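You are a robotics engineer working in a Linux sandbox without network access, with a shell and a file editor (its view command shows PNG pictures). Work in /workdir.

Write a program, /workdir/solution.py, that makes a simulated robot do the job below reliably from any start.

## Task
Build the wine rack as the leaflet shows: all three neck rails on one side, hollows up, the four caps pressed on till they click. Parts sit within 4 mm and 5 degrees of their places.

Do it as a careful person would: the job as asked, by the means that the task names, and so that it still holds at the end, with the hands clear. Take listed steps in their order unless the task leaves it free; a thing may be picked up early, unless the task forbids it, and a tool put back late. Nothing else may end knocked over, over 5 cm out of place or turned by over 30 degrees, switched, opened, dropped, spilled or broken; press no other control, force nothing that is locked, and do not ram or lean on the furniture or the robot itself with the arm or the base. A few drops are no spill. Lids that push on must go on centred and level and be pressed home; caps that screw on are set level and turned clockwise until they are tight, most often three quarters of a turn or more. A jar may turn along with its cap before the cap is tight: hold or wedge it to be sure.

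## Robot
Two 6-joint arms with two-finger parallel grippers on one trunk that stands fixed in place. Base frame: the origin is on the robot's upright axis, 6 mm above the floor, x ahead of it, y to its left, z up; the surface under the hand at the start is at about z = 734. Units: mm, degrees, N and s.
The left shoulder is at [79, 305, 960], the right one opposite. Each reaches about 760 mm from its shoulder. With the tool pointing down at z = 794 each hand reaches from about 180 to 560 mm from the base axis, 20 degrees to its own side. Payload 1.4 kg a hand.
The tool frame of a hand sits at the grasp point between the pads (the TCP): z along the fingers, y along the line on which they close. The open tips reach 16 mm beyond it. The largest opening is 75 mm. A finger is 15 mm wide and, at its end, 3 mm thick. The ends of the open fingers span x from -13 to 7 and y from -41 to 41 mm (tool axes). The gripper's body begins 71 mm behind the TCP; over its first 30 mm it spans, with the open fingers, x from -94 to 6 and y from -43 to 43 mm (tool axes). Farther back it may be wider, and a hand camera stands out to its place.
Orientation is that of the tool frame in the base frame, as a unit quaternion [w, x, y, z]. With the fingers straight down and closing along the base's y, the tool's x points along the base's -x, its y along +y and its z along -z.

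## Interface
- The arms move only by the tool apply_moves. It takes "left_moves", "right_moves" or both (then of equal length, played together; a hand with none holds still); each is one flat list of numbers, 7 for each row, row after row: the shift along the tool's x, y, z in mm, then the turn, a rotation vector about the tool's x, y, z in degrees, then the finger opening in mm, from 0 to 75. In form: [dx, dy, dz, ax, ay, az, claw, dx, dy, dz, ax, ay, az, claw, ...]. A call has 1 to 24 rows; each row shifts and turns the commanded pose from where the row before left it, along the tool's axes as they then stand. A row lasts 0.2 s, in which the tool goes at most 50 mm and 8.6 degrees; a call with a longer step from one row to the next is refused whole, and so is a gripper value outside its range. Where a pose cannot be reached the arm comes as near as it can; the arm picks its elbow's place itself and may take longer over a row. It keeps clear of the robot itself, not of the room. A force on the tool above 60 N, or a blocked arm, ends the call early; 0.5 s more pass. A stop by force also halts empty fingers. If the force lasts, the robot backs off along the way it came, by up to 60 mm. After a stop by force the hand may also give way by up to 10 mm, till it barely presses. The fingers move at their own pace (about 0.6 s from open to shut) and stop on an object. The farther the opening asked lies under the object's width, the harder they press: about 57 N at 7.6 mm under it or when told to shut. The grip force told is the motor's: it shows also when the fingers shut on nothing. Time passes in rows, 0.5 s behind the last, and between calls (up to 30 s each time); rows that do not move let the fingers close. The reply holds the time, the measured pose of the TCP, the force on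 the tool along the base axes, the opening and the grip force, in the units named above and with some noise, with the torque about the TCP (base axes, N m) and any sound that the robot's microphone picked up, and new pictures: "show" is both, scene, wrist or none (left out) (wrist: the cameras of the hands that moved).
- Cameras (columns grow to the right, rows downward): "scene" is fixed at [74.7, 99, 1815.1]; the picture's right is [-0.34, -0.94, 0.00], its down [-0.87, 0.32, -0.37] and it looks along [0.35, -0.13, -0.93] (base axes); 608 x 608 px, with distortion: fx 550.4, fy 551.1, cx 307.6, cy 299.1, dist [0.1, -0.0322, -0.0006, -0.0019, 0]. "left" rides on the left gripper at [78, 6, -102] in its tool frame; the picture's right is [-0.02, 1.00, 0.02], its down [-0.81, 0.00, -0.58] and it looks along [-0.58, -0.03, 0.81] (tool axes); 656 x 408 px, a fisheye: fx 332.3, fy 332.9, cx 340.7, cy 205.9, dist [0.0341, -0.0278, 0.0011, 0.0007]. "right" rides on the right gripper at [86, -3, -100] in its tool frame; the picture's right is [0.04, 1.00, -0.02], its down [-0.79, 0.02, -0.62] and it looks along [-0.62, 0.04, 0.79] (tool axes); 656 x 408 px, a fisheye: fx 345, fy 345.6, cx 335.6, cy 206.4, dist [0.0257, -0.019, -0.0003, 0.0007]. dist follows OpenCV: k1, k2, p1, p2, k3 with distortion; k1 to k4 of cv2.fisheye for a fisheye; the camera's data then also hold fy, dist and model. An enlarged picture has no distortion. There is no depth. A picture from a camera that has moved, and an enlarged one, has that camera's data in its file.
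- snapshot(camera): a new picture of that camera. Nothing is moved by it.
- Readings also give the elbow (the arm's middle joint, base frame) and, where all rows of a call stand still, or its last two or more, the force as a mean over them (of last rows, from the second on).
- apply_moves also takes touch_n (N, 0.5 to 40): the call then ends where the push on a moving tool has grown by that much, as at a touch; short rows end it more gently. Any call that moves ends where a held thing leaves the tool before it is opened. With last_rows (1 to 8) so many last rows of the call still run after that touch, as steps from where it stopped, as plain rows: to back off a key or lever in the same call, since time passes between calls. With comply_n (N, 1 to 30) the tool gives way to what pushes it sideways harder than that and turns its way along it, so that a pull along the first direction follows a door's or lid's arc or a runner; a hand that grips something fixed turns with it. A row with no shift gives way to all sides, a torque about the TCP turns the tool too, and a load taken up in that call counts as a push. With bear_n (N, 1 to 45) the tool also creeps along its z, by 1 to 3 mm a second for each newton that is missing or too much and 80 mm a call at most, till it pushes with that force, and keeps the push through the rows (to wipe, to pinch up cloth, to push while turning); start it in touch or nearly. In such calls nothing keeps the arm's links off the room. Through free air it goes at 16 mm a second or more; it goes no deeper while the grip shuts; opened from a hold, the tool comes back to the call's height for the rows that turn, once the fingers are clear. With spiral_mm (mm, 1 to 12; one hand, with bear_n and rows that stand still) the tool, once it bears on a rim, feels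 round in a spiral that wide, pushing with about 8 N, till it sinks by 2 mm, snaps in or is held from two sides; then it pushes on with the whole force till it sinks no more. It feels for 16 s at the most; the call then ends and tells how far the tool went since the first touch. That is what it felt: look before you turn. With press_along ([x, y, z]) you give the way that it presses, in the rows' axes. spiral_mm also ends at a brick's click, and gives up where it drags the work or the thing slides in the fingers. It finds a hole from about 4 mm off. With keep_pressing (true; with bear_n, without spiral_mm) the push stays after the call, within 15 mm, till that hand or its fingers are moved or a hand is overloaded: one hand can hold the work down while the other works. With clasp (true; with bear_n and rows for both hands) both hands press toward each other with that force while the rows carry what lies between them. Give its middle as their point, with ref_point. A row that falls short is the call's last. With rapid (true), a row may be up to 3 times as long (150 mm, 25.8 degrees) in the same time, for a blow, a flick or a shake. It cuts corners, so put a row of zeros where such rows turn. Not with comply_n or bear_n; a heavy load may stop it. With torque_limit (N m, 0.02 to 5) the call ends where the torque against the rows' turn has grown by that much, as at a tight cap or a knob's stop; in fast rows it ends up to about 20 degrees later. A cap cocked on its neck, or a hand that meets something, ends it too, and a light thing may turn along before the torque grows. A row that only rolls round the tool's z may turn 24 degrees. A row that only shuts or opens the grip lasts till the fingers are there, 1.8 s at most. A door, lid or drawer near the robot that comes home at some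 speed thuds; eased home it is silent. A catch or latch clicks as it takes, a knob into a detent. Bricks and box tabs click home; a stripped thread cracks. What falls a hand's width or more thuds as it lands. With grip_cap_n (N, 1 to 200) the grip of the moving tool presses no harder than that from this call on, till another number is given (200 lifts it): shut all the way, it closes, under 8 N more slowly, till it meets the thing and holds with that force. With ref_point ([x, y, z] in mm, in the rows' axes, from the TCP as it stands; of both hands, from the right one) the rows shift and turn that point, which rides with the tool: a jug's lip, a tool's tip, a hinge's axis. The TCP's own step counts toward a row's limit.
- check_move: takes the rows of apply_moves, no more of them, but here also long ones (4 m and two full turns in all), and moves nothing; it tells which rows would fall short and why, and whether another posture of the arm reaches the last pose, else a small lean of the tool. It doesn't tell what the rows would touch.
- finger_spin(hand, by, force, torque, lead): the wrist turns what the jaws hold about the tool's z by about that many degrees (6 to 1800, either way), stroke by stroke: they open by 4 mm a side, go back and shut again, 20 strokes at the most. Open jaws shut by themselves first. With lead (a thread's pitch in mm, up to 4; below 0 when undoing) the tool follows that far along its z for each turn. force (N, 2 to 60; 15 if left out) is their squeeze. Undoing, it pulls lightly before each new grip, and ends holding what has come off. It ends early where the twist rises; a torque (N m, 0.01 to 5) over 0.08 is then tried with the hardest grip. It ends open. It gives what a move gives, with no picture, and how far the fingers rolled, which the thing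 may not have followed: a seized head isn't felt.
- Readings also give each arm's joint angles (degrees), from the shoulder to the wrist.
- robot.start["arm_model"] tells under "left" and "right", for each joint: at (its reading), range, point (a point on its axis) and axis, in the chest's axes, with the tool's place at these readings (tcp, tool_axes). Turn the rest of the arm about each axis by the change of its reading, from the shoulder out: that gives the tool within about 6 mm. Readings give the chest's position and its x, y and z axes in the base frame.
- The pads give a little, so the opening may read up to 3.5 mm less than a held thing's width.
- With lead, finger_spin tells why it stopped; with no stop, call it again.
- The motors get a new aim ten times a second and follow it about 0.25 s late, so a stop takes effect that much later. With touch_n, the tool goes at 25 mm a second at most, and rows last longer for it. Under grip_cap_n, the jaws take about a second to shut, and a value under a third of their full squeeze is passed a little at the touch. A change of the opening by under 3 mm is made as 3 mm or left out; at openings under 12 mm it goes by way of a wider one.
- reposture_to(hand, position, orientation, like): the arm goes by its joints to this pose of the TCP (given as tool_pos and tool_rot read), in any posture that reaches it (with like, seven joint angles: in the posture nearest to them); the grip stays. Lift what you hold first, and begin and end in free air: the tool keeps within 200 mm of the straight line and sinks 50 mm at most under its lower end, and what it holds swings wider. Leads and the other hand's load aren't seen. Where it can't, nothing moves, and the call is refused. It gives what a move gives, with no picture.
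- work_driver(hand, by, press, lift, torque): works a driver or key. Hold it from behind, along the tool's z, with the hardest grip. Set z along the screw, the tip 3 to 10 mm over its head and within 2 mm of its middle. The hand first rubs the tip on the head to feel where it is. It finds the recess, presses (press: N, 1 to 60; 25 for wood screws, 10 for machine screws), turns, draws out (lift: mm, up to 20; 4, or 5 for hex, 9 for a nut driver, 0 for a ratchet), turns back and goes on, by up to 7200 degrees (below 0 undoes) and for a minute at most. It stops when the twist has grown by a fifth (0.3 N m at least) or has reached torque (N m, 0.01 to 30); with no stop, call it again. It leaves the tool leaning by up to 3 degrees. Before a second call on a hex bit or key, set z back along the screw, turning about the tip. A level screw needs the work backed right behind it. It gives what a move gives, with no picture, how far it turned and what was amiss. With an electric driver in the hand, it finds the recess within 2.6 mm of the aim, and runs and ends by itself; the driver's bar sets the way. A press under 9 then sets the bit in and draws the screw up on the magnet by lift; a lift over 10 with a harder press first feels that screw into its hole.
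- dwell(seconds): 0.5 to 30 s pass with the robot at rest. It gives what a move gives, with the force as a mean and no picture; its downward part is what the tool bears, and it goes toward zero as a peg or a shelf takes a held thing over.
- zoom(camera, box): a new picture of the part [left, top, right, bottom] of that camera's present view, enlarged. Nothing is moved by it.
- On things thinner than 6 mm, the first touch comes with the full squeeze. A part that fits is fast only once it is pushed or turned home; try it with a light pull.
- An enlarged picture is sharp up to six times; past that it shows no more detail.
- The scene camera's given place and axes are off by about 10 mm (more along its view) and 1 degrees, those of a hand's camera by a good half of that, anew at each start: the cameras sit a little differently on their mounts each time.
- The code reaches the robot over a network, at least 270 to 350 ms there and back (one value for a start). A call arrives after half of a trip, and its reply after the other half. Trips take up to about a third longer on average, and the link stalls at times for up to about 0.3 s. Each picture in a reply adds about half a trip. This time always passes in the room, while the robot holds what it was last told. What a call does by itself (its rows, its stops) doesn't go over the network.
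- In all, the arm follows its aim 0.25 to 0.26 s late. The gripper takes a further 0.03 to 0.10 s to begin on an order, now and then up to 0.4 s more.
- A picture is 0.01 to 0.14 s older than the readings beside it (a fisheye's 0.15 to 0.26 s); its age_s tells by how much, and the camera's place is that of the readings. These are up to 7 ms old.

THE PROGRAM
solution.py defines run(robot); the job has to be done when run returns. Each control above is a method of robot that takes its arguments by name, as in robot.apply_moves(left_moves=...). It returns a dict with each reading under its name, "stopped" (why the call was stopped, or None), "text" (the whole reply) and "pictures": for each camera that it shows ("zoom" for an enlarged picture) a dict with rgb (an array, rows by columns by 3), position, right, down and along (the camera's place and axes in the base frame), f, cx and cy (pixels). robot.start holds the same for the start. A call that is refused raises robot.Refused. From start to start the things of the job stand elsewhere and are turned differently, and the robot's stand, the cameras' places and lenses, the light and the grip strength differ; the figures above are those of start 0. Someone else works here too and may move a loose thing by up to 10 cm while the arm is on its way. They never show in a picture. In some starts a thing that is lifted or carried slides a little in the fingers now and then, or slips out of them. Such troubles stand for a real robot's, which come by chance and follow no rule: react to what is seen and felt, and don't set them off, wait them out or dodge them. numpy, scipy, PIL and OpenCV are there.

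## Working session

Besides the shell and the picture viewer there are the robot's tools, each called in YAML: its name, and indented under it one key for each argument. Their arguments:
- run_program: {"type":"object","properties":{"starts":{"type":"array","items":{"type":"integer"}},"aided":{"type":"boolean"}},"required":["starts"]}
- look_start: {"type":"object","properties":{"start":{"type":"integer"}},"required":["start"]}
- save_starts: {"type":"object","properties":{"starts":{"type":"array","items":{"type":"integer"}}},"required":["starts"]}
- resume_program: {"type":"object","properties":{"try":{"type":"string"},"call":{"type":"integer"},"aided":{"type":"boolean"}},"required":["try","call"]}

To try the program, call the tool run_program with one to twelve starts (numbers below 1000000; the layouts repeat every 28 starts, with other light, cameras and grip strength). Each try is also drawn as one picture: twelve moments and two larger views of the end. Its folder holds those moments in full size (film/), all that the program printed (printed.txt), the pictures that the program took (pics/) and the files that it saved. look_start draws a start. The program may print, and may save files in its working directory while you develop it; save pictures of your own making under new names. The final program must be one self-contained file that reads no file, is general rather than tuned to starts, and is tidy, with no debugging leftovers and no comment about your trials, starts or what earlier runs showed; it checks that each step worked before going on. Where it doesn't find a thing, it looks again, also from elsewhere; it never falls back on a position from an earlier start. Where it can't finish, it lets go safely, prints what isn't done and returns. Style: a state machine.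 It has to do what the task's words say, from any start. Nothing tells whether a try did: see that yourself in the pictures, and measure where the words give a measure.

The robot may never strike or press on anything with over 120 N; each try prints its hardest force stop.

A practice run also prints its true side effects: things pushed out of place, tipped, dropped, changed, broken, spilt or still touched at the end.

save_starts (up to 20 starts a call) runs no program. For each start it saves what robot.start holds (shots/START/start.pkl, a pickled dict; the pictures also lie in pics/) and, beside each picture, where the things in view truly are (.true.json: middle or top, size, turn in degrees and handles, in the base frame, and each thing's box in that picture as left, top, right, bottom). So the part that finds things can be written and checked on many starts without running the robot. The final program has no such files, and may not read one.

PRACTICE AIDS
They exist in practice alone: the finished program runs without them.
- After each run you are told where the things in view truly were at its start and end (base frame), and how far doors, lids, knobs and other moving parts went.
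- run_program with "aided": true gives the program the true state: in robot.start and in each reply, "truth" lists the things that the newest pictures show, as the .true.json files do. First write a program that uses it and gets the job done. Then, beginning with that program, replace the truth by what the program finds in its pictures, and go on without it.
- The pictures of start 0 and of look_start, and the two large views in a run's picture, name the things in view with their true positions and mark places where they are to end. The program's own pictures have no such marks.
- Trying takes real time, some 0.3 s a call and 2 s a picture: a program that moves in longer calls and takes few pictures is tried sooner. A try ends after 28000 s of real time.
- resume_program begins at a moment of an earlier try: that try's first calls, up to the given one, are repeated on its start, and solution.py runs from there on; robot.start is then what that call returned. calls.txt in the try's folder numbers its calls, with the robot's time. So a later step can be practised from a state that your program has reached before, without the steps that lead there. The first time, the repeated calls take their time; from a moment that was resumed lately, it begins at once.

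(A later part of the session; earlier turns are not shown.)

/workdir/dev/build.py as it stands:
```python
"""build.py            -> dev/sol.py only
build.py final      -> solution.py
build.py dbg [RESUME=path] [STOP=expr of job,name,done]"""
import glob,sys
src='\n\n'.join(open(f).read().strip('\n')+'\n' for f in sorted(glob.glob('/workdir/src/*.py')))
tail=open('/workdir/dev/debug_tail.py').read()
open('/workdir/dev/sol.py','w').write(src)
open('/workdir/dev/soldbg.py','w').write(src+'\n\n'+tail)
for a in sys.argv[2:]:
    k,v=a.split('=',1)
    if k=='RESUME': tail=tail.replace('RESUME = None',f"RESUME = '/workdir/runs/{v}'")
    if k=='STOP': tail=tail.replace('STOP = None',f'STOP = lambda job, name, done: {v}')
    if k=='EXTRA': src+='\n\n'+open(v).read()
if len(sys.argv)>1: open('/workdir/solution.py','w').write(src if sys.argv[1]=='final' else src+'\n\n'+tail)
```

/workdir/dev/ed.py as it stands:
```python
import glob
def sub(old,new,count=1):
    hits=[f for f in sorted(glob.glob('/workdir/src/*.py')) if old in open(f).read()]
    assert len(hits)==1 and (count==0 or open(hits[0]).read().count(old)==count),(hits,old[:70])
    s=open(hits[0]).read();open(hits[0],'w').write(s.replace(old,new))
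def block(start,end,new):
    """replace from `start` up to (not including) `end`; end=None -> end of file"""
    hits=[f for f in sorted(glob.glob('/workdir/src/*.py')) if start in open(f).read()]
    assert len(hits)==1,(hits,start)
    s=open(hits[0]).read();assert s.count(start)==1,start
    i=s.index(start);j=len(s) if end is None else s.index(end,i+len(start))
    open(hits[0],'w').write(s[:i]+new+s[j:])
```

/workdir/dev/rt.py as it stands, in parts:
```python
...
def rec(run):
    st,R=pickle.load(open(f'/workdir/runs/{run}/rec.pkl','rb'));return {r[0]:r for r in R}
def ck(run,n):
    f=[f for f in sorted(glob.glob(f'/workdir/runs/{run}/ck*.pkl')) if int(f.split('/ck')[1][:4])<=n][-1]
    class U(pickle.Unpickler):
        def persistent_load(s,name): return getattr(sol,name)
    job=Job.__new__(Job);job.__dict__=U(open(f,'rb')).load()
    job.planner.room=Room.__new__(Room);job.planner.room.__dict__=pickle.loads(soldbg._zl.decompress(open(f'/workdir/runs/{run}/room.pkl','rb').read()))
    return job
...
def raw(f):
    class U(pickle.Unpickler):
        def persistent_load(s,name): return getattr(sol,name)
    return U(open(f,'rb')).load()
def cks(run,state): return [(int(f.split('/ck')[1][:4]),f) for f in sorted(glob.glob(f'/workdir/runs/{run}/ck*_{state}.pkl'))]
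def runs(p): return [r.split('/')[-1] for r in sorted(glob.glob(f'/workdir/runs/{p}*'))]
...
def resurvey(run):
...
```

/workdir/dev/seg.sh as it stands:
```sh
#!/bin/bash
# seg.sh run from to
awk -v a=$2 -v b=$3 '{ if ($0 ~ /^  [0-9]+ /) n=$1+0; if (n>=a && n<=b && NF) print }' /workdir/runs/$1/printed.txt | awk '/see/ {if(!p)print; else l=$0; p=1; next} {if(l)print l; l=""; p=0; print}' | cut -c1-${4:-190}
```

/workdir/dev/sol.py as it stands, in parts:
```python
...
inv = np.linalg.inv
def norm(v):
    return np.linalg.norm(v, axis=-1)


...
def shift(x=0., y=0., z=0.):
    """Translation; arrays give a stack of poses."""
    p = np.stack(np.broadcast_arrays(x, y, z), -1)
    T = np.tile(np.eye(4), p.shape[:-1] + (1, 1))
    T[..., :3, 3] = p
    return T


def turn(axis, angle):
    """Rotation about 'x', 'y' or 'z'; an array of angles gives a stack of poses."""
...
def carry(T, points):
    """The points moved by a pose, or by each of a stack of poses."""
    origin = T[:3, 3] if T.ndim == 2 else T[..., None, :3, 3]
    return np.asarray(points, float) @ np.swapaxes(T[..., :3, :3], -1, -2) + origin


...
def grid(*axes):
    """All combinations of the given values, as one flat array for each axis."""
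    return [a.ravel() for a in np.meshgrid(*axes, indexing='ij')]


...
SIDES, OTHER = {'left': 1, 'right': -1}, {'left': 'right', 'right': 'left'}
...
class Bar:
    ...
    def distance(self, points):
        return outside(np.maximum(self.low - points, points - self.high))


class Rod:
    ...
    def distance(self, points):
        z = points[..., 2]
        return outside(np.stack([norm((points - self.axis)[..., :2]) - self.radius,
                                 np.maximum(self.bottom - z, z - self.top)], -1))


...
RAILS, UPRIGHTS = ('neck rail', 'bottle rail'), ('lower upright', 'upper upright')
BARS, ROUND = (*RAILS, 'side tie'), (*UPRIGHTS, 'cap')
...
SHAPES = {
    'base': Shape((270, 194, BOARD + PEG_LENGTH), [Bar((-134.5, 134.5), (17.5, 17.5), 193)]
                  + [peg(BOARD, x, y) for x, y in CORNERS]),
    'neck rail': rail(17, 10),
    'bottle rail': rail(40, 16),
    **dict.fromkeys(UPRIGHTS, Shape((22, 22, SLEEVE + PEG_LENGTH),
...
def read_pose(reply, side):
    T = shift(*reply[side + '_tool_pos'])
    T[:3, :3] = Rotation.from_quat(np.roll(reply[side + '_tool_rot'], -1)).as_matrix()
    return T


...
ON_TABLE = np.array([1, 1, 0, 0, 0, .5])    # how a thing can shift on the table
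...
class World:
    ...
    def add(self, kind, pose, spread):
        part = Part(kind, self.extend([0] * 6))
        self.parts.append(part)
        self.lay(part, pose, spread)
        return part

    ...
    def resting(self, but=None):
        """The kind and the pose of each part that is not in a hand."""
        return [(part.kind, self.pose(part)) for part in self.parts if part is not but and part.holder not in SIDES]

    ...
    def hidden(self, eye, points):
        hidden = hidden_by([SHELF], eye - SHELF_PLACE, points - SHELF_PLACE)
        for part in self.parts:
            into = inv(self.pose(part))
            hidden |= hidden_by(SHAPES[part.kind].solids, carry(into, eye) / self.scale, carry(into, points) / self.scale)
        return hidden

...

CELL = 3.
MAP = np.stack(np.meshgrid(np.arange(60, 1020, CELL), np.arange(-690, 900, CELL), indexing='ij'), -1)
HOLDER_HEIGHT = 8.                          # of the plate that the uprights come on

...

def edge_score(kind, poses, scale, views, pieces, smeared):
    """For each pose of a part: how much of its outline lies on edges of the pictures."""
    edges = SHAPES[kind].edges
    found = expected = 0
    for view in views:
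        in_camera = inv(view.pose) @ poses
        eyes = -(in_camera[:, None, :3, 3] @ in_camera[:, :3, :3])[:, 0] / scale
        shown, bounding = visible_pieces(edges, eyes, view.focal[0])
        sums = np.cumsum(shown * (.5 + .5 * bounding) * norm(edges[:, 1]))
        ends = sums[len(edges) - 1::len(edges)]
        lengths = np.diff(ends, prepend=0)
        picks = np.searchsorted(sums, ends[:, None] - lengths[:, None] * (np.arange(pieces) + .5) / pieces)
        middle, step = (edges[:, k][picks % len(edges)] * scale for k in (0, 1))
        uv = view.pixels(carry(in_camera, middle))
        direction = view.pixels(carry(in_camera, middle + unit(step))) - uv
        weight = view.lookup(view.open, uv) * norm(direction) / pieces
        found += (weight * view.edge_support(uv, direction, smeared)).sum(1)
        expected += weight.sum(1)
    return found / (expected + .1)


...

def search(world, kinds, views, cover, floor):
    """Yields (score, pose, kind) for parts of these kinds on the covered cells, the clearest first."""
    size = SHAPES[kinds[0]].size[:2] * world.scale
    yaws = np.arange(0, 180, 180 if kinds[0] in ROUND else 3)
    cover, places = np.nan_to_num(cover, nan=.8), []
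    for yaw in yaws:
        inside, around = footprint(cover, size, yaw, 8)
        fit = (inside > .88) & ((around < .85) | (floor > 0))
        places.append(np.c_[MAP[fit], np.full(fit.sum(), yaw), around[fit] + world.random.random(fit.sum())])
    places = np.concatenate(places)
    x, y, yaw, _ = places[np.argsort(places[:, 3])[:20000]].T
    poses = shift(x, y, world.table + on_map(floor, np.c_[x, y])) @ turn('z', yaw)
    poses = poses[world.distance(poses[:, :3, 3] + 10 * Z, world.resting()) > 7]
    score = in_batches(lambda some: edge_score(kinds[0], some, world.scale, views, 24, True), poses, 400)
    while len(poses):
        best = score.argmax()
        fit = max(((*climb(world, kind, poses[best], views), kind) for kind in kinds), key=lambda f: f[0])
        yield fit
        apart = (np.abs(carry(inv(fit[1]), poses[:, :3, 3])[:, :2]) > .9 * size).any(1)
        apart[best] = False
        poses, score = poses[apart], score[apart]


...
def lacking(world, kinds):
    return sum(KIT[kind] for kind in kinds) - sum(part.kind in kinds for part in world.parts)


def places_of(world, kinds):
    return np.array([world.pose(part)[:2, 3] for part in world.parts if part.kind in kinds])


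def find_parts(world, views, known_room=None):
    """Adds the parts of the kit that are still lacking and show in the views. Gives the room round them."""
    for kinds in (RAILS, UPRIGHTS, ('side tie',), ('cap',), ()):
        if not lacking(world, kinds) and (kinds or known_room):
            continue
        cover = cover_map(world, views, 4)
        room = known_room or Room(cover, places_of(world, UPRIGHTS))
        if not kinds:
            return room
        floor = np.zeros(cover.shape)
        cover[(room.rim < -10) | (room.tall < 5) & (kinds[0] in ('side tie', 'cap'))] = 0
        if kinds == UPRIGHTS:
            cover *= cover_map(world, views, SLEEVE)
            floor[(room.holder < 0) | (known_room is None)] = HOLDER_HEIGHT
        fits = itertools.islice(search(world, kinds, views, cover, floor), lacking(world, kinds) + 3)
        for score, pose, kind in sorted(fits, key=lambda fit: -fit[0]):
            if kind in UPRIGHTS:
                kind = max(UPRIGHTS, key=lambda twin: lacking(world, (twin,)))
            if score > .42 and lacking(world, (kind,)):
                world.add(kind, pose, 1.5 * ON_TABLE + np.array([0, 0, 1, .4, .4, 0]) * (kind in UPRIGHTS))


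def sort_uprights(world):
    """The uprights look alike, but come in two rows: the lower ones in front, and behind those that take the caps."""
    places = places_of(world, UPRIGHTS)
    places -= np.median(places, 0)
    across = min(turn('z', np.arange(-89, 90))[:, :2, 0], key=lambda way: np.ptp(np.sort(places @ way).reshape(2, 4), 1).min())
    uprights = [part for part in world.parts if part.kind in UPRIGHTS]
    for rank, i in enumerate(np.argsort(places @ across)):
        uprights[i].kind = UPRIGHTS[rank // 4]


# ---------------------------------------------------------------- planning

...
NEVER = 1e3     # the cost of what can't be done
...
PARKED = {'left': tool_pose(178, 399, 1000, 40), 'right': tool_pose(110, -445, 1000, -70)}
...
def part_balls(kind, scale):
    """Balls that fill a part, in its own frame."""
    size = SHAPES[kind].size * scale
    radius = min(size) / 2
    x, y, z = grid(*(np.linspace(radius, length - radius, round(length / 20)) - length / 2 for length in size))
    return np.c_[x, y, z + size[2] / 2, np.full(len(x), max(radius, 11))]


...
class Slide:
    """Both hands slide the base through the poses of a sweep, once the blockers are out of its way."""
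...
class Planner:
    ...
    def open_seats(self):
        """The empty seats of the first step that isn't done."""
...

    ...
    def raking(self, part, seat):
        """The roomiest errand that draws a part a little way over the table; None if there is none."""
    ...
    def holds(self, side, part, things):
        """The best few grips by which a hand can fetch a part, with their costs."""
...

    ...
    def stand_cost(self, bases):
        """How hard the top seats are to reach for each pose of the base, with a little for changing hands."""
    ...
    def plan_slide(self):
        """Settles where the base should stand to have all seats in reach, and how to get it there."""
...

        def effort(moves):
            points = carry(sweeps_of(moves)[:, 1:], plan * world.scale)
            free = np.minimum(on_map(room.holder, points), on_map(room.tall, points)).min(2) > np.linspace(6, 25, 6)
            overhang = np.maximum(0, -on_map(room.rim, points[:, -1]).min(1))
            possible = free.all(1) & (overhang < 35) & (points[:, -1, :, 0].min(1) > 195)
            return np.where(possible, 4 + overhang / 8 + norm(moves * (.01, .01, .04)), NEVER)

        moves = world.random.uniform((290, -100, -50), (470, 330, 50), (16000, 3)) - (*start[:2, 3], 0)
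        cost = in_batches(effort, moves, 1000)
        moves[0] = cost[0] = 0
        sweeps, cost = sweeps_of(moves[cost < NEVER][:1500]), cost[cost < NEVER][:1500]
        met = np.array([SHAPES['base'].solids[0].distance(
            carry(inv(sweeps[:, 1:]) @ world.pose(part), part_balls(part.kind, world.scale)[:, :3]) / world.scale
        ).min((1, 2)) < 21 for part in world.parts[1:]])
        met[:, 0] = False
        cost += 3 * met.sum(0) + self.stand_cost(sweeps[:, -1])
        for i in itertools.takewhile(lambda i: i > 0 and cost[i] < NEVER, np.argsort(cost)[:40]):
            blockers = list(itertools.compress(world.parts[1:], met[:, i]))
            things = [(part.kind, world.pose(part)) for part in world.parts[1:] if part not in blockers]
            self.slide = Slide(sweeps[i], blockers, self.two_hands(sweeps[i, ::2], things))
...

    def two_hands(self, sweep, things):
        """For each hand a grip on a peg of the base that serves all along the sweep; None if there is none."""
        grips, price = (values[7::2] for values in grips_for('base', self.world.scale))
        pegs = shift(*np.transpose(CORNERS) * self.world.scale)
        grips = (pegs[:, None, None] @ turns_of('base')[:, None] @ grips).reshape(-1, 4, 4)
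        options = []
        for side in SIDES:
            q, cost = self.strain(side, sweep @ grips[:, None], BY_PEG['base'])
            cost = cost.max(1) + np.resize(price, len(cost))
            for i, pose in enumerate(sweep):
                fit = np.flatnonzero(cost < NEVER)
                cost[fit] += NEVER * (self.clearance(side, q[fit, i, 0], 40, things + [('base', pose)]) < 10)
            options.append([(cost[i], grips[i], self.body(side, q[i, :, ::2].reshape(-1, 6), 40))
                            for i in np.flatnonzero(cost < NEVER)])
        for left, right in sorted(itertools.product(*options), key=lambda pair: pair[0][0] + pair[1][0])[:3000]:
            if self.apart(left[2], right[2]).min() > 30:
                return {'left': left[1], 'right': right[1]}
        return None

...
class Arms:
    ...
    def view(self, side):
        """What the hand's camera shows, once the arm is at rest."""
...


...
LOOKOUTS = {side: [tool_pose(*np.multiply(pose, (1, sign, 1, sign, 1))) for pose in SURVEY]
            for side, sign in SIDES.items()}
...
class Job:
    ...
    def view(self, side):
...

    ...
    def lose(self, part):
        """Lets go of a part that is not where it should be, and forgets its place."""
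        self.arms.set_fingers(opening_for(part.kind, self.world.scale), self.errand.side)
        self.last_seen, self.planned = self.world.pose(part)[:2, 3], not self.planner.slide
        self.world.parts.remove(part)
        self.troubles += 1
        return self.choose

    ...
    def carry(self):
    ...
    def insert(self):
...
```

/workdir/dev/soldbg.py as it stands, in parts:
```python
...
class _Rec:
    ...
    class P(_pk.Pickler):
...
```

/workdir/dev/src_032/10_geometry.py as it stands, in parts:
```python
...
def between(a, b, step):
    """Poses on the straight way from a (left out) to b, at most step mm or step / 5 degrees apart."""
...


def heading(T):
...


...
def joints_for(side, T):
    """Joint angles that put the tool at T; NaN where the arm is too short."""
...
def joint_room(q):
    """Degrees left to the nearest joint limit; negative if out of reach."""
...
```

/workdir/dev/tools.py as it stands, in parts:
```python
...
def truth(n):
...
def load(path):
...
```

View /workdir/v/a.png

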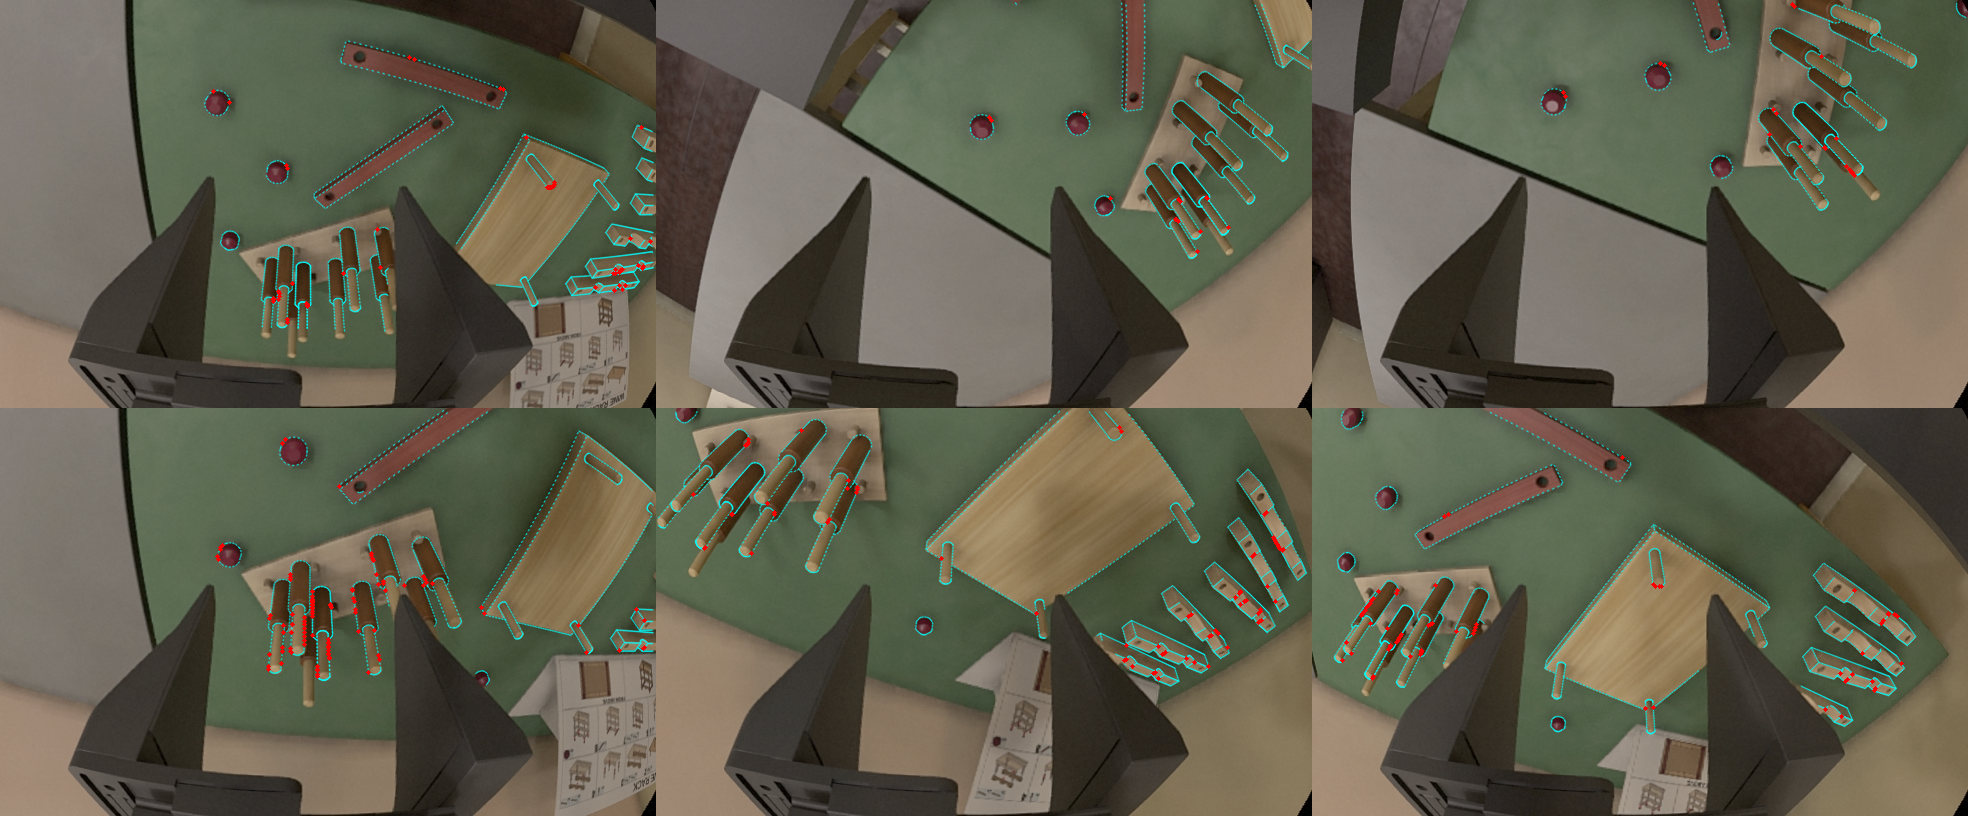

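```bash
cd /workdir && python - <<'E'
import sys; sys.path.insert(0,'dev')
from ed import *
sub('''def edge_score(kind, poses, scale, views, pieces, smeared):
    """For each pose of a part: how much of its outline lies on edges of the pictures."""
''','''def edge_score(kind, poses, scale, views, pieces, smeared, hidden=None):
    """For each pose of a part: how much of its outline, less what is hidden, lies on edges of the pictures."""
''')
sub('''        found += (weight * view.edge_support''','''        if hidden:
            weight[weight > 0] *= ~hidden(view.pose[:3, 3], carry(poses, middle)[weight > 0])
        found += (weight * view.edge_support''')
block("        fits = itertools.islice(search(","\n\ndef sort_uprights",'''        fits = list(itertools.islice(search(world, kinds, views, cover, floor), lacking(world, kinds) + 5))
        for least in (.65, .45):    # the clear ones first, as they may hide the others
            scores = [edge_score(kind, pose[None], world.scale, views, 100, False, world.hidden)[0]
                      for pose, kind in fits if lacking(world, kinds)]
            for score, (pose, kind) in sorted(zip(scores, fits), key=lambda fit: -fit[0]):
                if kind in UPRIGHTS:
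                    kind = max(UPRIGHTS, key=lambda twin: lacking(world, (twin,)))
                if DBG: print(least, kind, pose[:2, 3].round(), round(score, 2), vacant(world, pose))
                if score > least and lacking(world, (kind,)) and vacant(world, pose):
                    world.add(kind, pose, 1.5 * ON_TABLE + np.array([0, 0, 1, .4, .4, 0]) * (kind in UPRIGHTS))
''')
sub('''def search(world, kinds, views, cover, floor):
    """Yields (score, pose, kind)''','''def vacant(world, poses):
    return world.distance(poses[..., :3, 3] + 10 * Z, world.resting()) > 7


def search(world, kinds, views, cover, floor):
    """Yields (pose, kind)''')
sub("poses[world.distance(poses[:, :3, 3] + 10 * Z, world.resting()) > 7]","poses[vacant(world, poses)]")
sub("        yield fit\n","        yield fit[1:]\n")
sub("CELL = 3.\n","DBG = False\nCELL = 3.\n")
E
python dev/build.py; cd dev; cat > t61.py <<'E'
from rt import *
import sys,time
sol.DBG=True
t=time.time();w,room,R=resurvey(sys.argv[1]);print(len(w.parts),time.time()-t)
E
(python t61.py 032_start198 > /tmp/f1.txt 2>&1 &); python t61.py 032_start202 2>&1 | sed 's/ upright//' | paste - - - ; sleep 3; echo; grep -v upright /tmp/f1.txt | paste - - -
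```

```text
0.65 bottle rail [302. 264.] 0.84 True	0.65 bottle rail [500. 331.] 0.84 True	0.65 bottle rail [357. 315.] 0.84 True
0.65 neck rail [571. 338.] 0.83 True	0.65 neck rail [414. 354.] 0.82 True	0.65 neck rail [627. 316.] 0.74 True
0.65 neck rail [586. 404.] 0.32 False	0.65 neck rail [596. 313.] 0.32 True	0.65 neck rail [654. 310.] 0.32 True
0.65 neck rail [665. 305.] 0.28 True	0.65 bottle rail [678. 297.] 0.24 True	0.65 lower [ 490. -221.] 0.7 True
0.65 upper [ 491. -267.] 0.69 True	0.65 lower [ 529. -346.] 0.64 True	0.65 lower [ 551. -277.] 0.64 True
0.65 lower [ 551. -277.] 0.64 True	0.65 lower [ 542. -218.] 0.62 True	0.65 lower [ 542. -218.] 0.62 True
0.65 lower [ 554. -365.] 0.61 True	0.65 lower [ 562. -321.] 0.59 True	0.65 lower [ 608. -333.] 0.54 True
0.65 lower [ 604. -333.] 0.48 True	0.65 lower [ 545. -278.] 0.37 True	0.65 lower [ 532. -327.] 0.29 True
0.45 lower [ 490. -221.] 0.73 False	0.45 lower [ 491. -267.] 0.73 False	0.45 lower [ 542. -218.] 0.72 True
0.45 upper [ 542. -218.] 0.72 False	0.45 upper [ 551. -277.] 0.69 True	0.45 lower [ 551. -277.] 0.69 False
0.45 lower [ 529. -346.] 0.69 True	0.45 upper [ 554. -365.] 0.63 True	0.45 lower [ 562. -321.] 0.6 True
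0.45 upper [ 608. -333.] 0.54 True	0.45 lower [ 604. -333.] 0.48 False	0.45 lower [ 545. -278.] 0.38 False
0.45 lower [ 532. -327.] 0.28 True	0.65 side tie [ 276. -208.] 0.88 True	0.65 side tie [ 379. -242.] 0.88 True
0.65 side tie [ 283. -522.] 0.48 True	0.65 side tie [ 499. -297.] 0.43 True	0.65 side tie [ 924. -246.] 0.42 True
0.65 side tie [ 189. -411.] 0.4 True	0.65 side tie [ 903. -450.] 0.39 True	0.65 cap [ 401. -358.] 0.93 True
0.65 cap [717. -57.] 0.93 True	0.65 cap [ 514. -422.] 0.93 True	0.65 cap [ 317. -420.] 0.92 True
0.65 cap [ 465. -224.] 0.3 True	0.65 cap [ 532. -191.] 0.3 True	0.65 cap [ 530. -369.] 0.29 True
0.65 cap [ 559. -386.] 0.26 True	0.65 cap [ 684. -555.] 0.16 True	21 44.7431845664978

0.65 neck rail [346. 482.] 0.81 True	0.65 bottle rail [398. 377.] 0.78 True	0.65 bottle rail [469. 407.] 0.78 True
0.65 neck rail [524. 392.] 0.75 True	0.65 neck rail [579. 366.] 0.73 True	0.65 bottle rail [612. 321.] 0.63 True
0.65 bottle rail [593. 324.] 0.35 True	0.65 neck rail [776. 468.] 0.3 True	0.65 neck rail [867. 521.] 0.21 True
0.65 neck rail [913. 522.] 0.18 True	0.65 bottle rail [907. 475.] 0.17 True	0.45 neck rail [346. 482.] 0.81 False
0.45 bottle rail [398. 377.] 0.79 False	0.45 bottle rail [469. 407.] 0.78 False	0.45 bottle rail [612. 321.] 0.78 True
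0.45 neck rail [524. 392.] 0.75 False	0.45 neck rail [579. 366.] 0.73 False	0.45 bottle rail [593. 324.] 0.38 True
0.45 neck rail [776. 468.] 0.3 True	0.45 neck rail [867. 521.] 0.21 True	0.45 neck rail [913. 522.] 0.18 True
0.45 bottle rail [907. 475.] 0.17 True	0.65 side tie [ 326. -149.] 0.88 True	0.65 side tie [ 264. -216.] 0.86 True
0.65 side tie [ 370. -202.] 0.5 True	0.65 side tie [ 654. -507.] 0.45 True	0.65 side tie [209. -20.] 0.42 True
0.65 side tie [ 265. -458.] 0.4 True	0.65 side tie [595. 336.] 0.02 True	0.65 cap [ 296. -328.] 0.93 True
0.65 cap [692.  21.] 0.92 True	0.65 cap [ 581. -216.] 0.91 True	0.65 cap [444. -91.] 0.88 True
0.65 cap [ 346. -318.] 0.35 True	0.65 cap [ 425. -335.] 0.3 True	0.65 cap [ 438. -134.] 0.22 True
0.65 cap [ 460. -180.] 0.2 True	0.65 cap [ 456. -220.] 0.18 True	21 45.16231417655945
```

```bash
cd /workdir && grep upright /tmp/f1.txt | sed 's/ upright//' | tail -13 | paste - - -; python - <<'E'
import sys; sys.path.insert(0,'dev')
from ed import *
sub("lacking(world, kinds) + 5))","2 * lacking(world, kinds) + 2))")
sub("        for least in (.65, .45):    #","        for least in (.6, .55 if kinds[0] in BARS else .45):    #")
E
dev/seg.sh 032_start198 37 52 150 | grep -E '^[A-Z]'; cd dev; python - <<'E'
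from rt import *
run='032_start198'
for c,f in cks(run,'choose')[:2]:
    w=raw(f)['world'];print(c,[(p.kind[0],*w.pose(p)[:2,3].round().astype(int).tolist()) for p in w.parts if p.holder=='table'])
run='032_start197'
for c,f in cks(run,'choose')[:18]:
    w=raw(f)['world'];print(c,[(p.kind[0],*w.pose(p)[:2,3].round().astype(int).tolist()) for p in w.parts if p.kind in UPRIGHTS and p.holder=='table']) if c>400 or c<100 else 0
E
```

```text
0.45 lower [ 348. -295.] 0.79 False	0.45 lower [ 410. -300.] 0.79 False	0.45 lower [ 459. -148.] 0.78 False
0.45 lower [ 390. -234.] 0.78 False	0.45 lower [ 436. -247.] 0.76 False	0.45 lower [ 387. -149.] 0.74 False
0.45 lower [ 430. -212.] 0.69 True	0.45 upper [ 401. -187.] 0.67 True	0.45 lower [ 408. -207.] 0.33 True
0.45 lower [ 396. -226.] 0.3 False	0.45 lower [736. 273.] 0.26 True	0.45 lower [774. 432.] 0.23 True
0.45 lower [791. 443.] 0.22 True		
CHOOSE #37 done 0 t275 
SEARCH #37 done 0 t276 
37 [('b', 447, 75), ('n', 346, 482), ('b', 398, 377), ('b', 468, 406), ('n', 524, 392), ('n', 579, 365), ('l', 348, -294), ('u', 459, -148), ('l', 387, -149), ('u', 410, -300), ('l', 390, -234), ('u', 436, -248), ('l', 429, -212), ('u', 401, -187), ('s', 326, -148), ('s', 264, -216), ('c', 296, -327), ('c', 693, 22), ('c', 582, -216), ('c', 445, -91)]
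65 [('b', 447, 75), ('n', 346, 481), ('b', 398, 377), ('b', 468, 406), ('n', 524, 391), ('n', 579, 365), ('l', 348, -294), ('u', 459, -148), ('l', 387, -149), ('u', 410, -300), ('l', 390, -234), ('u', 436, -248), ('u', 429, -212), ('l', 401, -187), ('s', 326, -148), ('s', 264, -216), ('c', 296, -327), ('c', 693, 22), ('c', 582, -216), ('c', 445, -91), ('b', 613, 321)]
37 [('l', 353, -178), ('l', 410, -192), ('u', 457, -315), ('u', 438, -215), ('u', 457, -315), ('l', 401, -338), ('u', 437, -281), ('l', 392, -281)]
61 [('l', 353, -178), ('l', 410, -192), ('u', 457, -315), ('u', 438, -215), ('u', 457, -315), ('l', 401, -338), ('u', 437, -281), ('l', 392, -281)]
84 [('l', 353, -178), ('l', 410, -192), ('u', 457, -315), ('u', 438, -215), ('u', 457, -315), ('l', 401, -338), ('u', 437, -281), ('l', 392, -281)]
408 [('u', 457, -315), ('u', 438, -215), ('u', 457, -315)]
438 [('u', 457, -315), ('u', 438, -215)]
441 [('u', 438, -215)]
446 [('u', 438, -215), ('u', 362, -260)]
474 [('u', 438, -215)]
```

```bash
cd /workdir/dev; python build.py; cat > t62.py <<'E'
from rt import *
for n in range(28):
    T,s=truth(n);P=np.array([t[:2,3] for k,t in T if 'upright' in k])
    if len(P)!=8: print(n,len(P));continue
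    ways=turn('z',np.arange(-89,90))[:,:2,0]
    def sc(way): return np.ptp(np.sort(P@way).reshape(2,4),1)
    S=np.array([sc(w) for w in ways]);ok=np.array([set(np.argsort(P@w)[:4])=={0,1,2,3} for w in ways])
    i=S.min(1).argmin();w=ways[i];Q=(P-P.mean(0))@np.c_[w,[-w[1],w[0]]]/s
    print(n,ok[i],i-89,S[ok].min().round(1),S[~ok].min().round(1),'|',*(f'{a:.0f},{b:.0f}' for a,b in Q))
E
python t62.py
```

```text
0 True -23 3.8 37.6 | -18,75 -28,31 -40,-7 -40,-72 31,67 30,11 34,-31 30,-73
1 True 20 19.5 43.2 | -24,95 -43,12 -23,-17 -34,-76 26,61 46,30 22,-33 29,-73
2 True -13 14.8 48.1 | -37,67 -14,33 -15,-16 -42,-86 34,84 19,14 34,-19 20,-77
3 True 21 13.1 40.1 | -22,119 -40,12 -31,-39 -29,-81 34,99 21,12 32,-42 35,-81
4 True -13 9.7 37.4 | -41,88 -25,49 -43,-14 -34,-92 35,79 39,43 29,-50 39,-104
5 True -1 10.6 28.5 | -26,99 -36,23 -31,-12 -27,-80 13,84 39,10 40,-26 28,-98
6 True 24 17.8 33.8 | -18,93 -37,47 -35,-46 -18,-76 34,75 18,12 9,-36 47,-68
7 True -21 10.1 28.6 | -20,75 -24,37 -30,-23 -20,-73 41,75 21,38 19,-46 13,-83
8 True -9 3.7 21.9 | -23,84 -34,17 -38,-23 -6,-86 23,83 26,47 27,-19 25,-102
9 True -9 12.2 32.3 | -20,102 -40,41 -28,-55 -20,-90 24,76 35,33 26,-16 23,-91
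10 True -3 15.0 33.4 | -19,68 -34,11 -29,-26 -19,-81 27,86 19,39 18,-22 38,-77
11 True -24 11.4 29.3 | -35,95 -27,19 -29,-42 -10,-85 29,79 26,23 17,-26 29,-63
12 True 17 14.1 35.5 | -26,87 -24,45 -13,-19 -28,-77 18,81 36,27 22,-48 15,-96
13 True 11 19.3 32.9 | -35,92 -14,41 -33,-9 -34,-95 26,60 60,26 11,-27 19,-88
14 True 25 15.3 52.2 | -41,72 -26,22 -29,-20 -41,-76 31,96 23,15 31,-21 50,-88
15 True 2 8.0 45.5 | -32,73 -11,43 -29,-7 -43,-73 27,87 28,40 34,-54 26,-109
16 True -3 5.3 53.3 | -34,87 -31,27 -29,-33 -33,-75 39,70 30,14 20,-19 38,-71
17 True -14 14.8 27.9 | -34,99 -32,46 -38,-13 -16,-70 26,80 26,4 41,-49 26,-96
18 True -7 15.4 44.0 | -24,84 -34,8 -19,-44 -34,-77 31,78 12,41 29,-4 39,-85
19 True 8 4.9 37.3 | -40,84 -32,24 -16,-17 -15,-94 23,94 28,18 23,-26 28,-83
20 True -1 2.4 36.8 | -22,88 -24,48 -23,-33 -23,-92 28,96 22,49 23,-58 20,-99
21 True 5 13.1 37.7 | -43,74 -24,43 -27,-31 -29,-71 37,69 23,9 37,-27 26,-66
22 True 3 12.1 46.4 | -31,79 -38,18 -6,-7 -39,-68 26,82 26,45 37,-43 25,-106
23 True 1 8.8 44.1 | -26,90 -34,49 -27,-46 -34,-90 38,87 23,13 33,-33 28,-71
24 True -3 9.0 40.6 | -30,92 -39,16 -38,-23 -30,-75 19,108 42,11 47,-39 30,-89
25 True -2 16.6 42.0 | -36,71 -15,43 -31,-16 -33,-79 23,76 39,31 28,-45 24,-81
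26 True 30 14.7 45.4 | -30,78 -25,35 -38,-49 -24,-85 39,95 36,51 17,-29 25,-95
27 True 20 6.7 36.8 | -34,70 -41,20 -34,-20 -38,-77 46,87 26,44 57,-18 17,-106
```

```bash
cd /workdir && python - <<'E'
import sys; sys.path.insert(0,'dev')
from ed import *
block("def sort_uprights(world):",None,'''def sort_uprights(world):
    """The uprights look alike, but come in two rows: the lower ones in front, and behind those that take the caps."""
    places, fits = places_of(world, UPRIGHTS), []
    slots = np.transpose(grid((-.5, .5), (-1.5, -.5, .5, 1.5))) * HOLDER_PITCH * world.scale
    for turned in slots @ turn('z', np.arange(-88, 90, 4))[:, :2, :2]:
        cost = np.minimum(norm(places[:, None] - places.mean(0) - turned), .7 * HOLDER_PITCH) ** 2
        i, j = linear_sum_assignment(cost)
        fits.append((cost[i, j].sum(), (slots[j, 0] > 0).tolist()))
    for part, behind in zip([part for part in world.parts if part.kind in UPRIGHTS], min(fits)[1]):
        part.kind = UPRIGHTS[behind]
''')
sub("HOLDER_HEIGHT = 8.                          # of the plate that the uprights come on","HOLDER_HEIGHT, HOLDER_PITCH = 8., 56.      # of the plate that the uprights come on")
E
python dev/build.py; cd dev; cat > t62.py <<'E'
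from rt import *
from types import SimpleNamespace as N
def new(P,s=1):
    parts=[N(kind=UPRIGHTS[0],T=shift(*p)) for p in P];w=N(parts=parts,scale=s,pose=lambda p:p.T)
    sort_uprights(w);return [p.kind==UPRIGHTS[1] for p in parts]==[False]*4+[True]*4
ways=turn('z',np.arange(-89,90))[:,:2,0]
def old(P):
    S=np.ptp(np.sort(ways@P.T,1).reshape(-1,2,4),2).min(1);return set(np.argsort(P@ways[S.argmin()])[:4])=={0,1,2,3}
L=[]
for n in range(28):
    T,s=truth(n);L.append((np.array([t[:2,3] for k,t in T if 'upright' in k]),s))
print(sum(new(*l) for l in L))
r=np.random.default_rng(0);G=np.array([(x,y) for x in(-28,28) for y in(84,28,-28,-84)],float)
for moved in (0,1):
    a=b=0
    for k in range(600):
        while True:
            P=G+r.uniform(-19,19,(8,2))
            if moved: t=r.uniform(0,6.3);P[r.integers(8)]+=r.uniform(30,100)*np.array([np.cos(t),np.sin(t)])
            if (norm(P[:,None]-P)+99*np.eye(8)).min()>30:break
        P=P@turn('z',r.uniform(-30,30))[:2,:2];a+=new(P);b+=old(P)
    print(moved,a/6,b/6)
E
python t62.py; cd ..; grep -E '^REACH' runs/032_start201/printed.txt | cut -c1-170 | grep -E 'cap'
```

```text
28
0 100.0 99.66666666666667
1 93.5 83.5
REACH #95 done 0 t423 right cap cost 18 tilt 49 lean -8 at [-7.1 -4.3 18.4] from [694.3 -19.8 749.0] to spot [318.8 -229.9 749.0]
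REACH #129 done 0 t531 left cap cost 14 tilt 25 lean -8 at [5.8 0.5 20.5] from [231.1 38.8 749.0] to spot [303.9 265.7 749.0]
REACH #638 done 16 t2436 right cap cost 2 tilt 25 lean 0 at [-4.3 -3.6 19.5] from [318.3 -285.3 749.1] to seat [286.0 -45.4 1035.7]
REACH #673 done 17 t2575 right cap cost 2 tilt 35 lean 0 at [-6.4 -2.3 19.0] from [545.7 -361.8 749.1] to seat [452.3 -22.2 1035.7]
REACH #700 done 18 t2685 left cap cost 2 tilt 35 lean 0 at [-3.4 5.9 19.0] from [319.3 -230.2 749.1] to seat [419.1 211.2 1035.5]
```

```bash
cd /workdir; dev/seg.sh 032_start201 129 175 170 | grep -E '^[A-Z]'; cd dev; grep -n "def topdown" -A14 tools.py; cat > t63.py <<'E'
from rt import *
run='032_start201'
j=ck(run,737);w=j.world;p=[p for p in w.parts if p.kind=='cap' and p.holder=='table'][0];print(w.pose(p)[:3,3],(inv(w.pose(j.base))@w.pose(p))[:3,3],w.scale)
seat=j.planner.open_seats()[0]
for c,f in cks(run,'choose'):
    if c<150 or c>738: continue
    j=ck(run,c);w=j.world;q=min([q for q in w.parts if q.kind=='cap'],key=lambda q:norm(w.pose(q)[:2,3]-(230,30)))
    print(c,sum(bool(s.part) for s in j.seats),w.pose(q)[:2,3],[[round(h[0]) for h in j.planner.holds(s,q,w.resting(but=q))][:2] for s in SIDES],[[round(h[0]) for h in j.planner.holds(s,q,[])][:1] for s in SIDES],bool(j.planner.raking(q,seat)))
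E
python t63.py
```

```text
CHOOSE #129 done 0 t522 
REACH #129 done 0 t531 left cap cost 14 tilt 25 lean -8 at [5.8 0.5 20.5] from [231.1 38.8 749.0] to spot [303.9 265.7 749.0]
CHOOSE #137 done 0 t561 
SEARCH #137 done 0 t561 
CHOOSE #148 done 0 t590 
REACH #148 done 0 t598 left bottle rail cost 4 tilt 0 lean 0 at [-4.2 0.0 24.1] from [238.6 417.0 749.0] to seat [268.6 72.4 768.0]
GRASP #154 done 0 t618 
CARRY #160 done 0 t629 
INSERT #164 done 0 t652 
RELEASE #175 done 0 t679 
27:def topdown(w,room,ghosts=(),z=1.6,pts=None):
28-    im=(np.dstack([(room.tall<0)*.5,(room.rim>0)*.25,(room.holder<0)*.7])*255).astype(np.uint8)
29-    im=cv2.resize(im,None,fx=z,fy=z,interpolation=cv2.INTER_NEAREST)
30-    P=lambda p:(((np.asarray(p)[...,:2]-MAP[0,0])/CELL+.5)*z)[...,::-1].round().astype(np.int32)
31-    for things,g in(([(p.kind,w.pose(p)) for p in w.parts],0),(ghosts,1)):
32-        for k,T in things:
33-            b=carry(T,SHAPES[k].box*w.scale)[[0,2,6,4]]
34-            cv2.polylines(im,[P(b)],True,(0,255,0) if g else COL[k],1)
35-    cv2.polylines(im,[P([(60,-458),(156,-458),(156,458),(60,458)])],False,(128,128,128))
36-    if pts is not None:
37-        for p in P(pts): cv2.circle(im,tuple(map(int,p)),1,(255,255,0),-1)
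38-    return np.ascontiguousarray(im[:int(250*z),int(30*z):int(490*z)][::-1,::-1])
[231.35  69.94 749.03] [  3.18 122.31   0.  ] 1.0532484178711143
180 1 [231.3   69.77] [[], []] [[0], [0]] False
207 2 [231.32  69.78] [[], []] [[0], [0]] False
239 3 [231.34  69.69] [[], []] [[0], [0]] False
273 4 [231.31  69.73] [[], []] [[0], [0]] False
299 5 [231.3   69.81] [[], []] [[0], [0]] False
330 6 [231.27  69.84] [[], []] [[0], [0]] False
363 7 [231.26  69.82] [[], []] [[0], [0]] False
392 8 [231.29  69.84] [[], []] [[0], [0]] False
420 9 [231.28  69.82] [[], []] [[0], [0]] False
448 10 [231.25  69.88] [[], []] [[0], [0]] False
479 11 [231.25  69.87] [[], []] [[0], [0]] False
506 12 [231.29  69.84] [[], []] [[0], [0]] False
543 13 [231.31  69.86] [[], []] [[0], [0]] False
575 14 [231.32  69.87] [[], []] [[0], [0]] False
603 15 [231.32  69.85] [[], []] [[0], [0]] False
638 16 [231.34  69.94] [[], []] [[0], [0]] False
673 17 [231.33  69.94] [[], []] [[0], [0]] False
700 18 [231.35  69.94] [[], []] [[0], [0]] False
737 19 [231.35  69.94] [[], []] [[0], [0]] False
```

```bash
cd /workdir && python - <<'E'
import sys; sys.path.insert(0,'dev')
from ed import *
block("        met = np.array([SHAPES['base']","    def two_hands(",'''        met = np.array([in_the_way(part, sweeps) for part in world.parts[1:]])
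        cost += 3 * met.sum(0) + self.stand_cost(sweeps[:, -1])
        for i in itertools.takewhile(lambda i: cost[i] < NEVER, np.argsort(cost)[:40]):
            blockers = list(itertools.compress(world.parts[1:], met[:, i]))
            things = [(part.kind, world.pose(part)) for part in world.parts[1:] if part not in blockers]
            self.slide = Slide(sweeps[i], blockers, self.two_hands(sweeps[i, ::2], things)) if i else None
            if (not i or self.slide.grips) and all(map(self.clear_away, blockers)):
                return
        self.slide = None

''')
sub('''        moves = world.random.uniform((290,''','''        def in_the_way(part, sweeps):
            """Which sweeps would meet a part, or leave no room for the fingers beside one that is needed last."""
            points = carry(inv(sweeps[:, 1:]) @ world.pose(part), part_balls(part.kind, world.scale)[:, :3])
            gaps = SHAPES['base'].solids[0].distance(points / world.scale).min(2)
            return (gaps.min(1) < 21) | (gaps[:, -1] < 40) & (part.kind in ('side tie', 'cap'))

        moves = world.random.uniform((290,''')
sub("self.last_seen, self.planned = self.world.pose(part)[:2, 3], not self.planner.slide","self.last_seen, self.planned = self.world.pose(part)[:2, 3], False")
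E
python dev/build.py; cd dev; cat > t63.py <<'E'
from rt import *
import time
run='032_start201'
j=ck(run,148);w=j.world;t=time.time();j.planner.plan_slide();s=j.planner.slide;print(time.time()-t,s and (s.sweep[-1][:2,3],heading(s.sweep[-1]),[(b.kind,w.pose(b)[:2,3]) for b in s.blockers]))
A=[]
for run in runs('02[458]')+runs('032'):
    st=pickle.load(open(f'/workdir/runs/{run}/rec.pkl','rb'))[0]
    A.append([np.r_[st[s+'_tool_pos'],st[s+'_tool_rot']] for s in SIDES])
    if run.endswith('200'): print(A[-1],st['right_joint angles'])
print(np.min(A,0),np.max(A,0),sep='\n')
for side in SIDES:
    P=[read_pose(st,side)]+[PARKED[side]]*(side=='right')+LOOKOUTS[side]+[LOOKOUTS[side][0],PARKED[side]]
    print([joint_room(joints_for(side,np.array(between(a,b,10)))).min().round(1).item() for a,b in zip(P,P[1:])])
E
python t63.py; grep -n "def between" -A12 ../src/10_geometry.py
```

```text
11.615815877914429 (array([380.53,  92.42]), np.float64(107.80306345331837), [('bottle rail', array([423.54, 389.33]))])
[array([305.8, 136.7, 967.2,   0. ,   0. ,   1. ,  -0. ]), array([ 254.7,  -98.8, 1016.4,    0. ,   -0. ,    1. ,    0. ])] [40.1, 9.2, 0.0, 86.3, 84.4, 89.9, 39.9]
[[ 198.6    46.4   958.9    -0.     -0.      1.     -0.  ]
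 [ 211.2  -512.3   959.1    -0.     -0.      1.     -0.01]]
[[ 344.2   518.5  1032.1     0.      0.      1.      0.01]
 [ 354.8   -61.3  1033.7     0.      0.      1.      0.  ]]
[10.4, 10.8, 11.1, 11.7, 13.2, 10.5, 10.1, 10.9, 11.2, 5.7]
[5.7, 5.7, 10.8, 11.1, 11.7, 13.2, 10.5, 10.1, 10.9, 11.2, 5.7]
54:def between(a, b, step):
55-    """Poses on the straight way from a (left out) to b, at most step mm or step / 5 degrees apart."""
56-    motion = untwist(inv(a) @ b)
57-    n = int(max(norm(motion[:3]), 5 * norm(motion[3:])) / step) + 1
58-    return [a @ twist(motion * (i + 1) / n) for i in range(n)]
59-
60-
61-def heading(T):
62-    return np.degrees(np.arctan2(T[..., 1, 0], T[..., 0, 0]))
63-
64-
65-def scaled(T, scale):
66-    return shift(*(scale - 1) * T[:3, 3]) @ T
```

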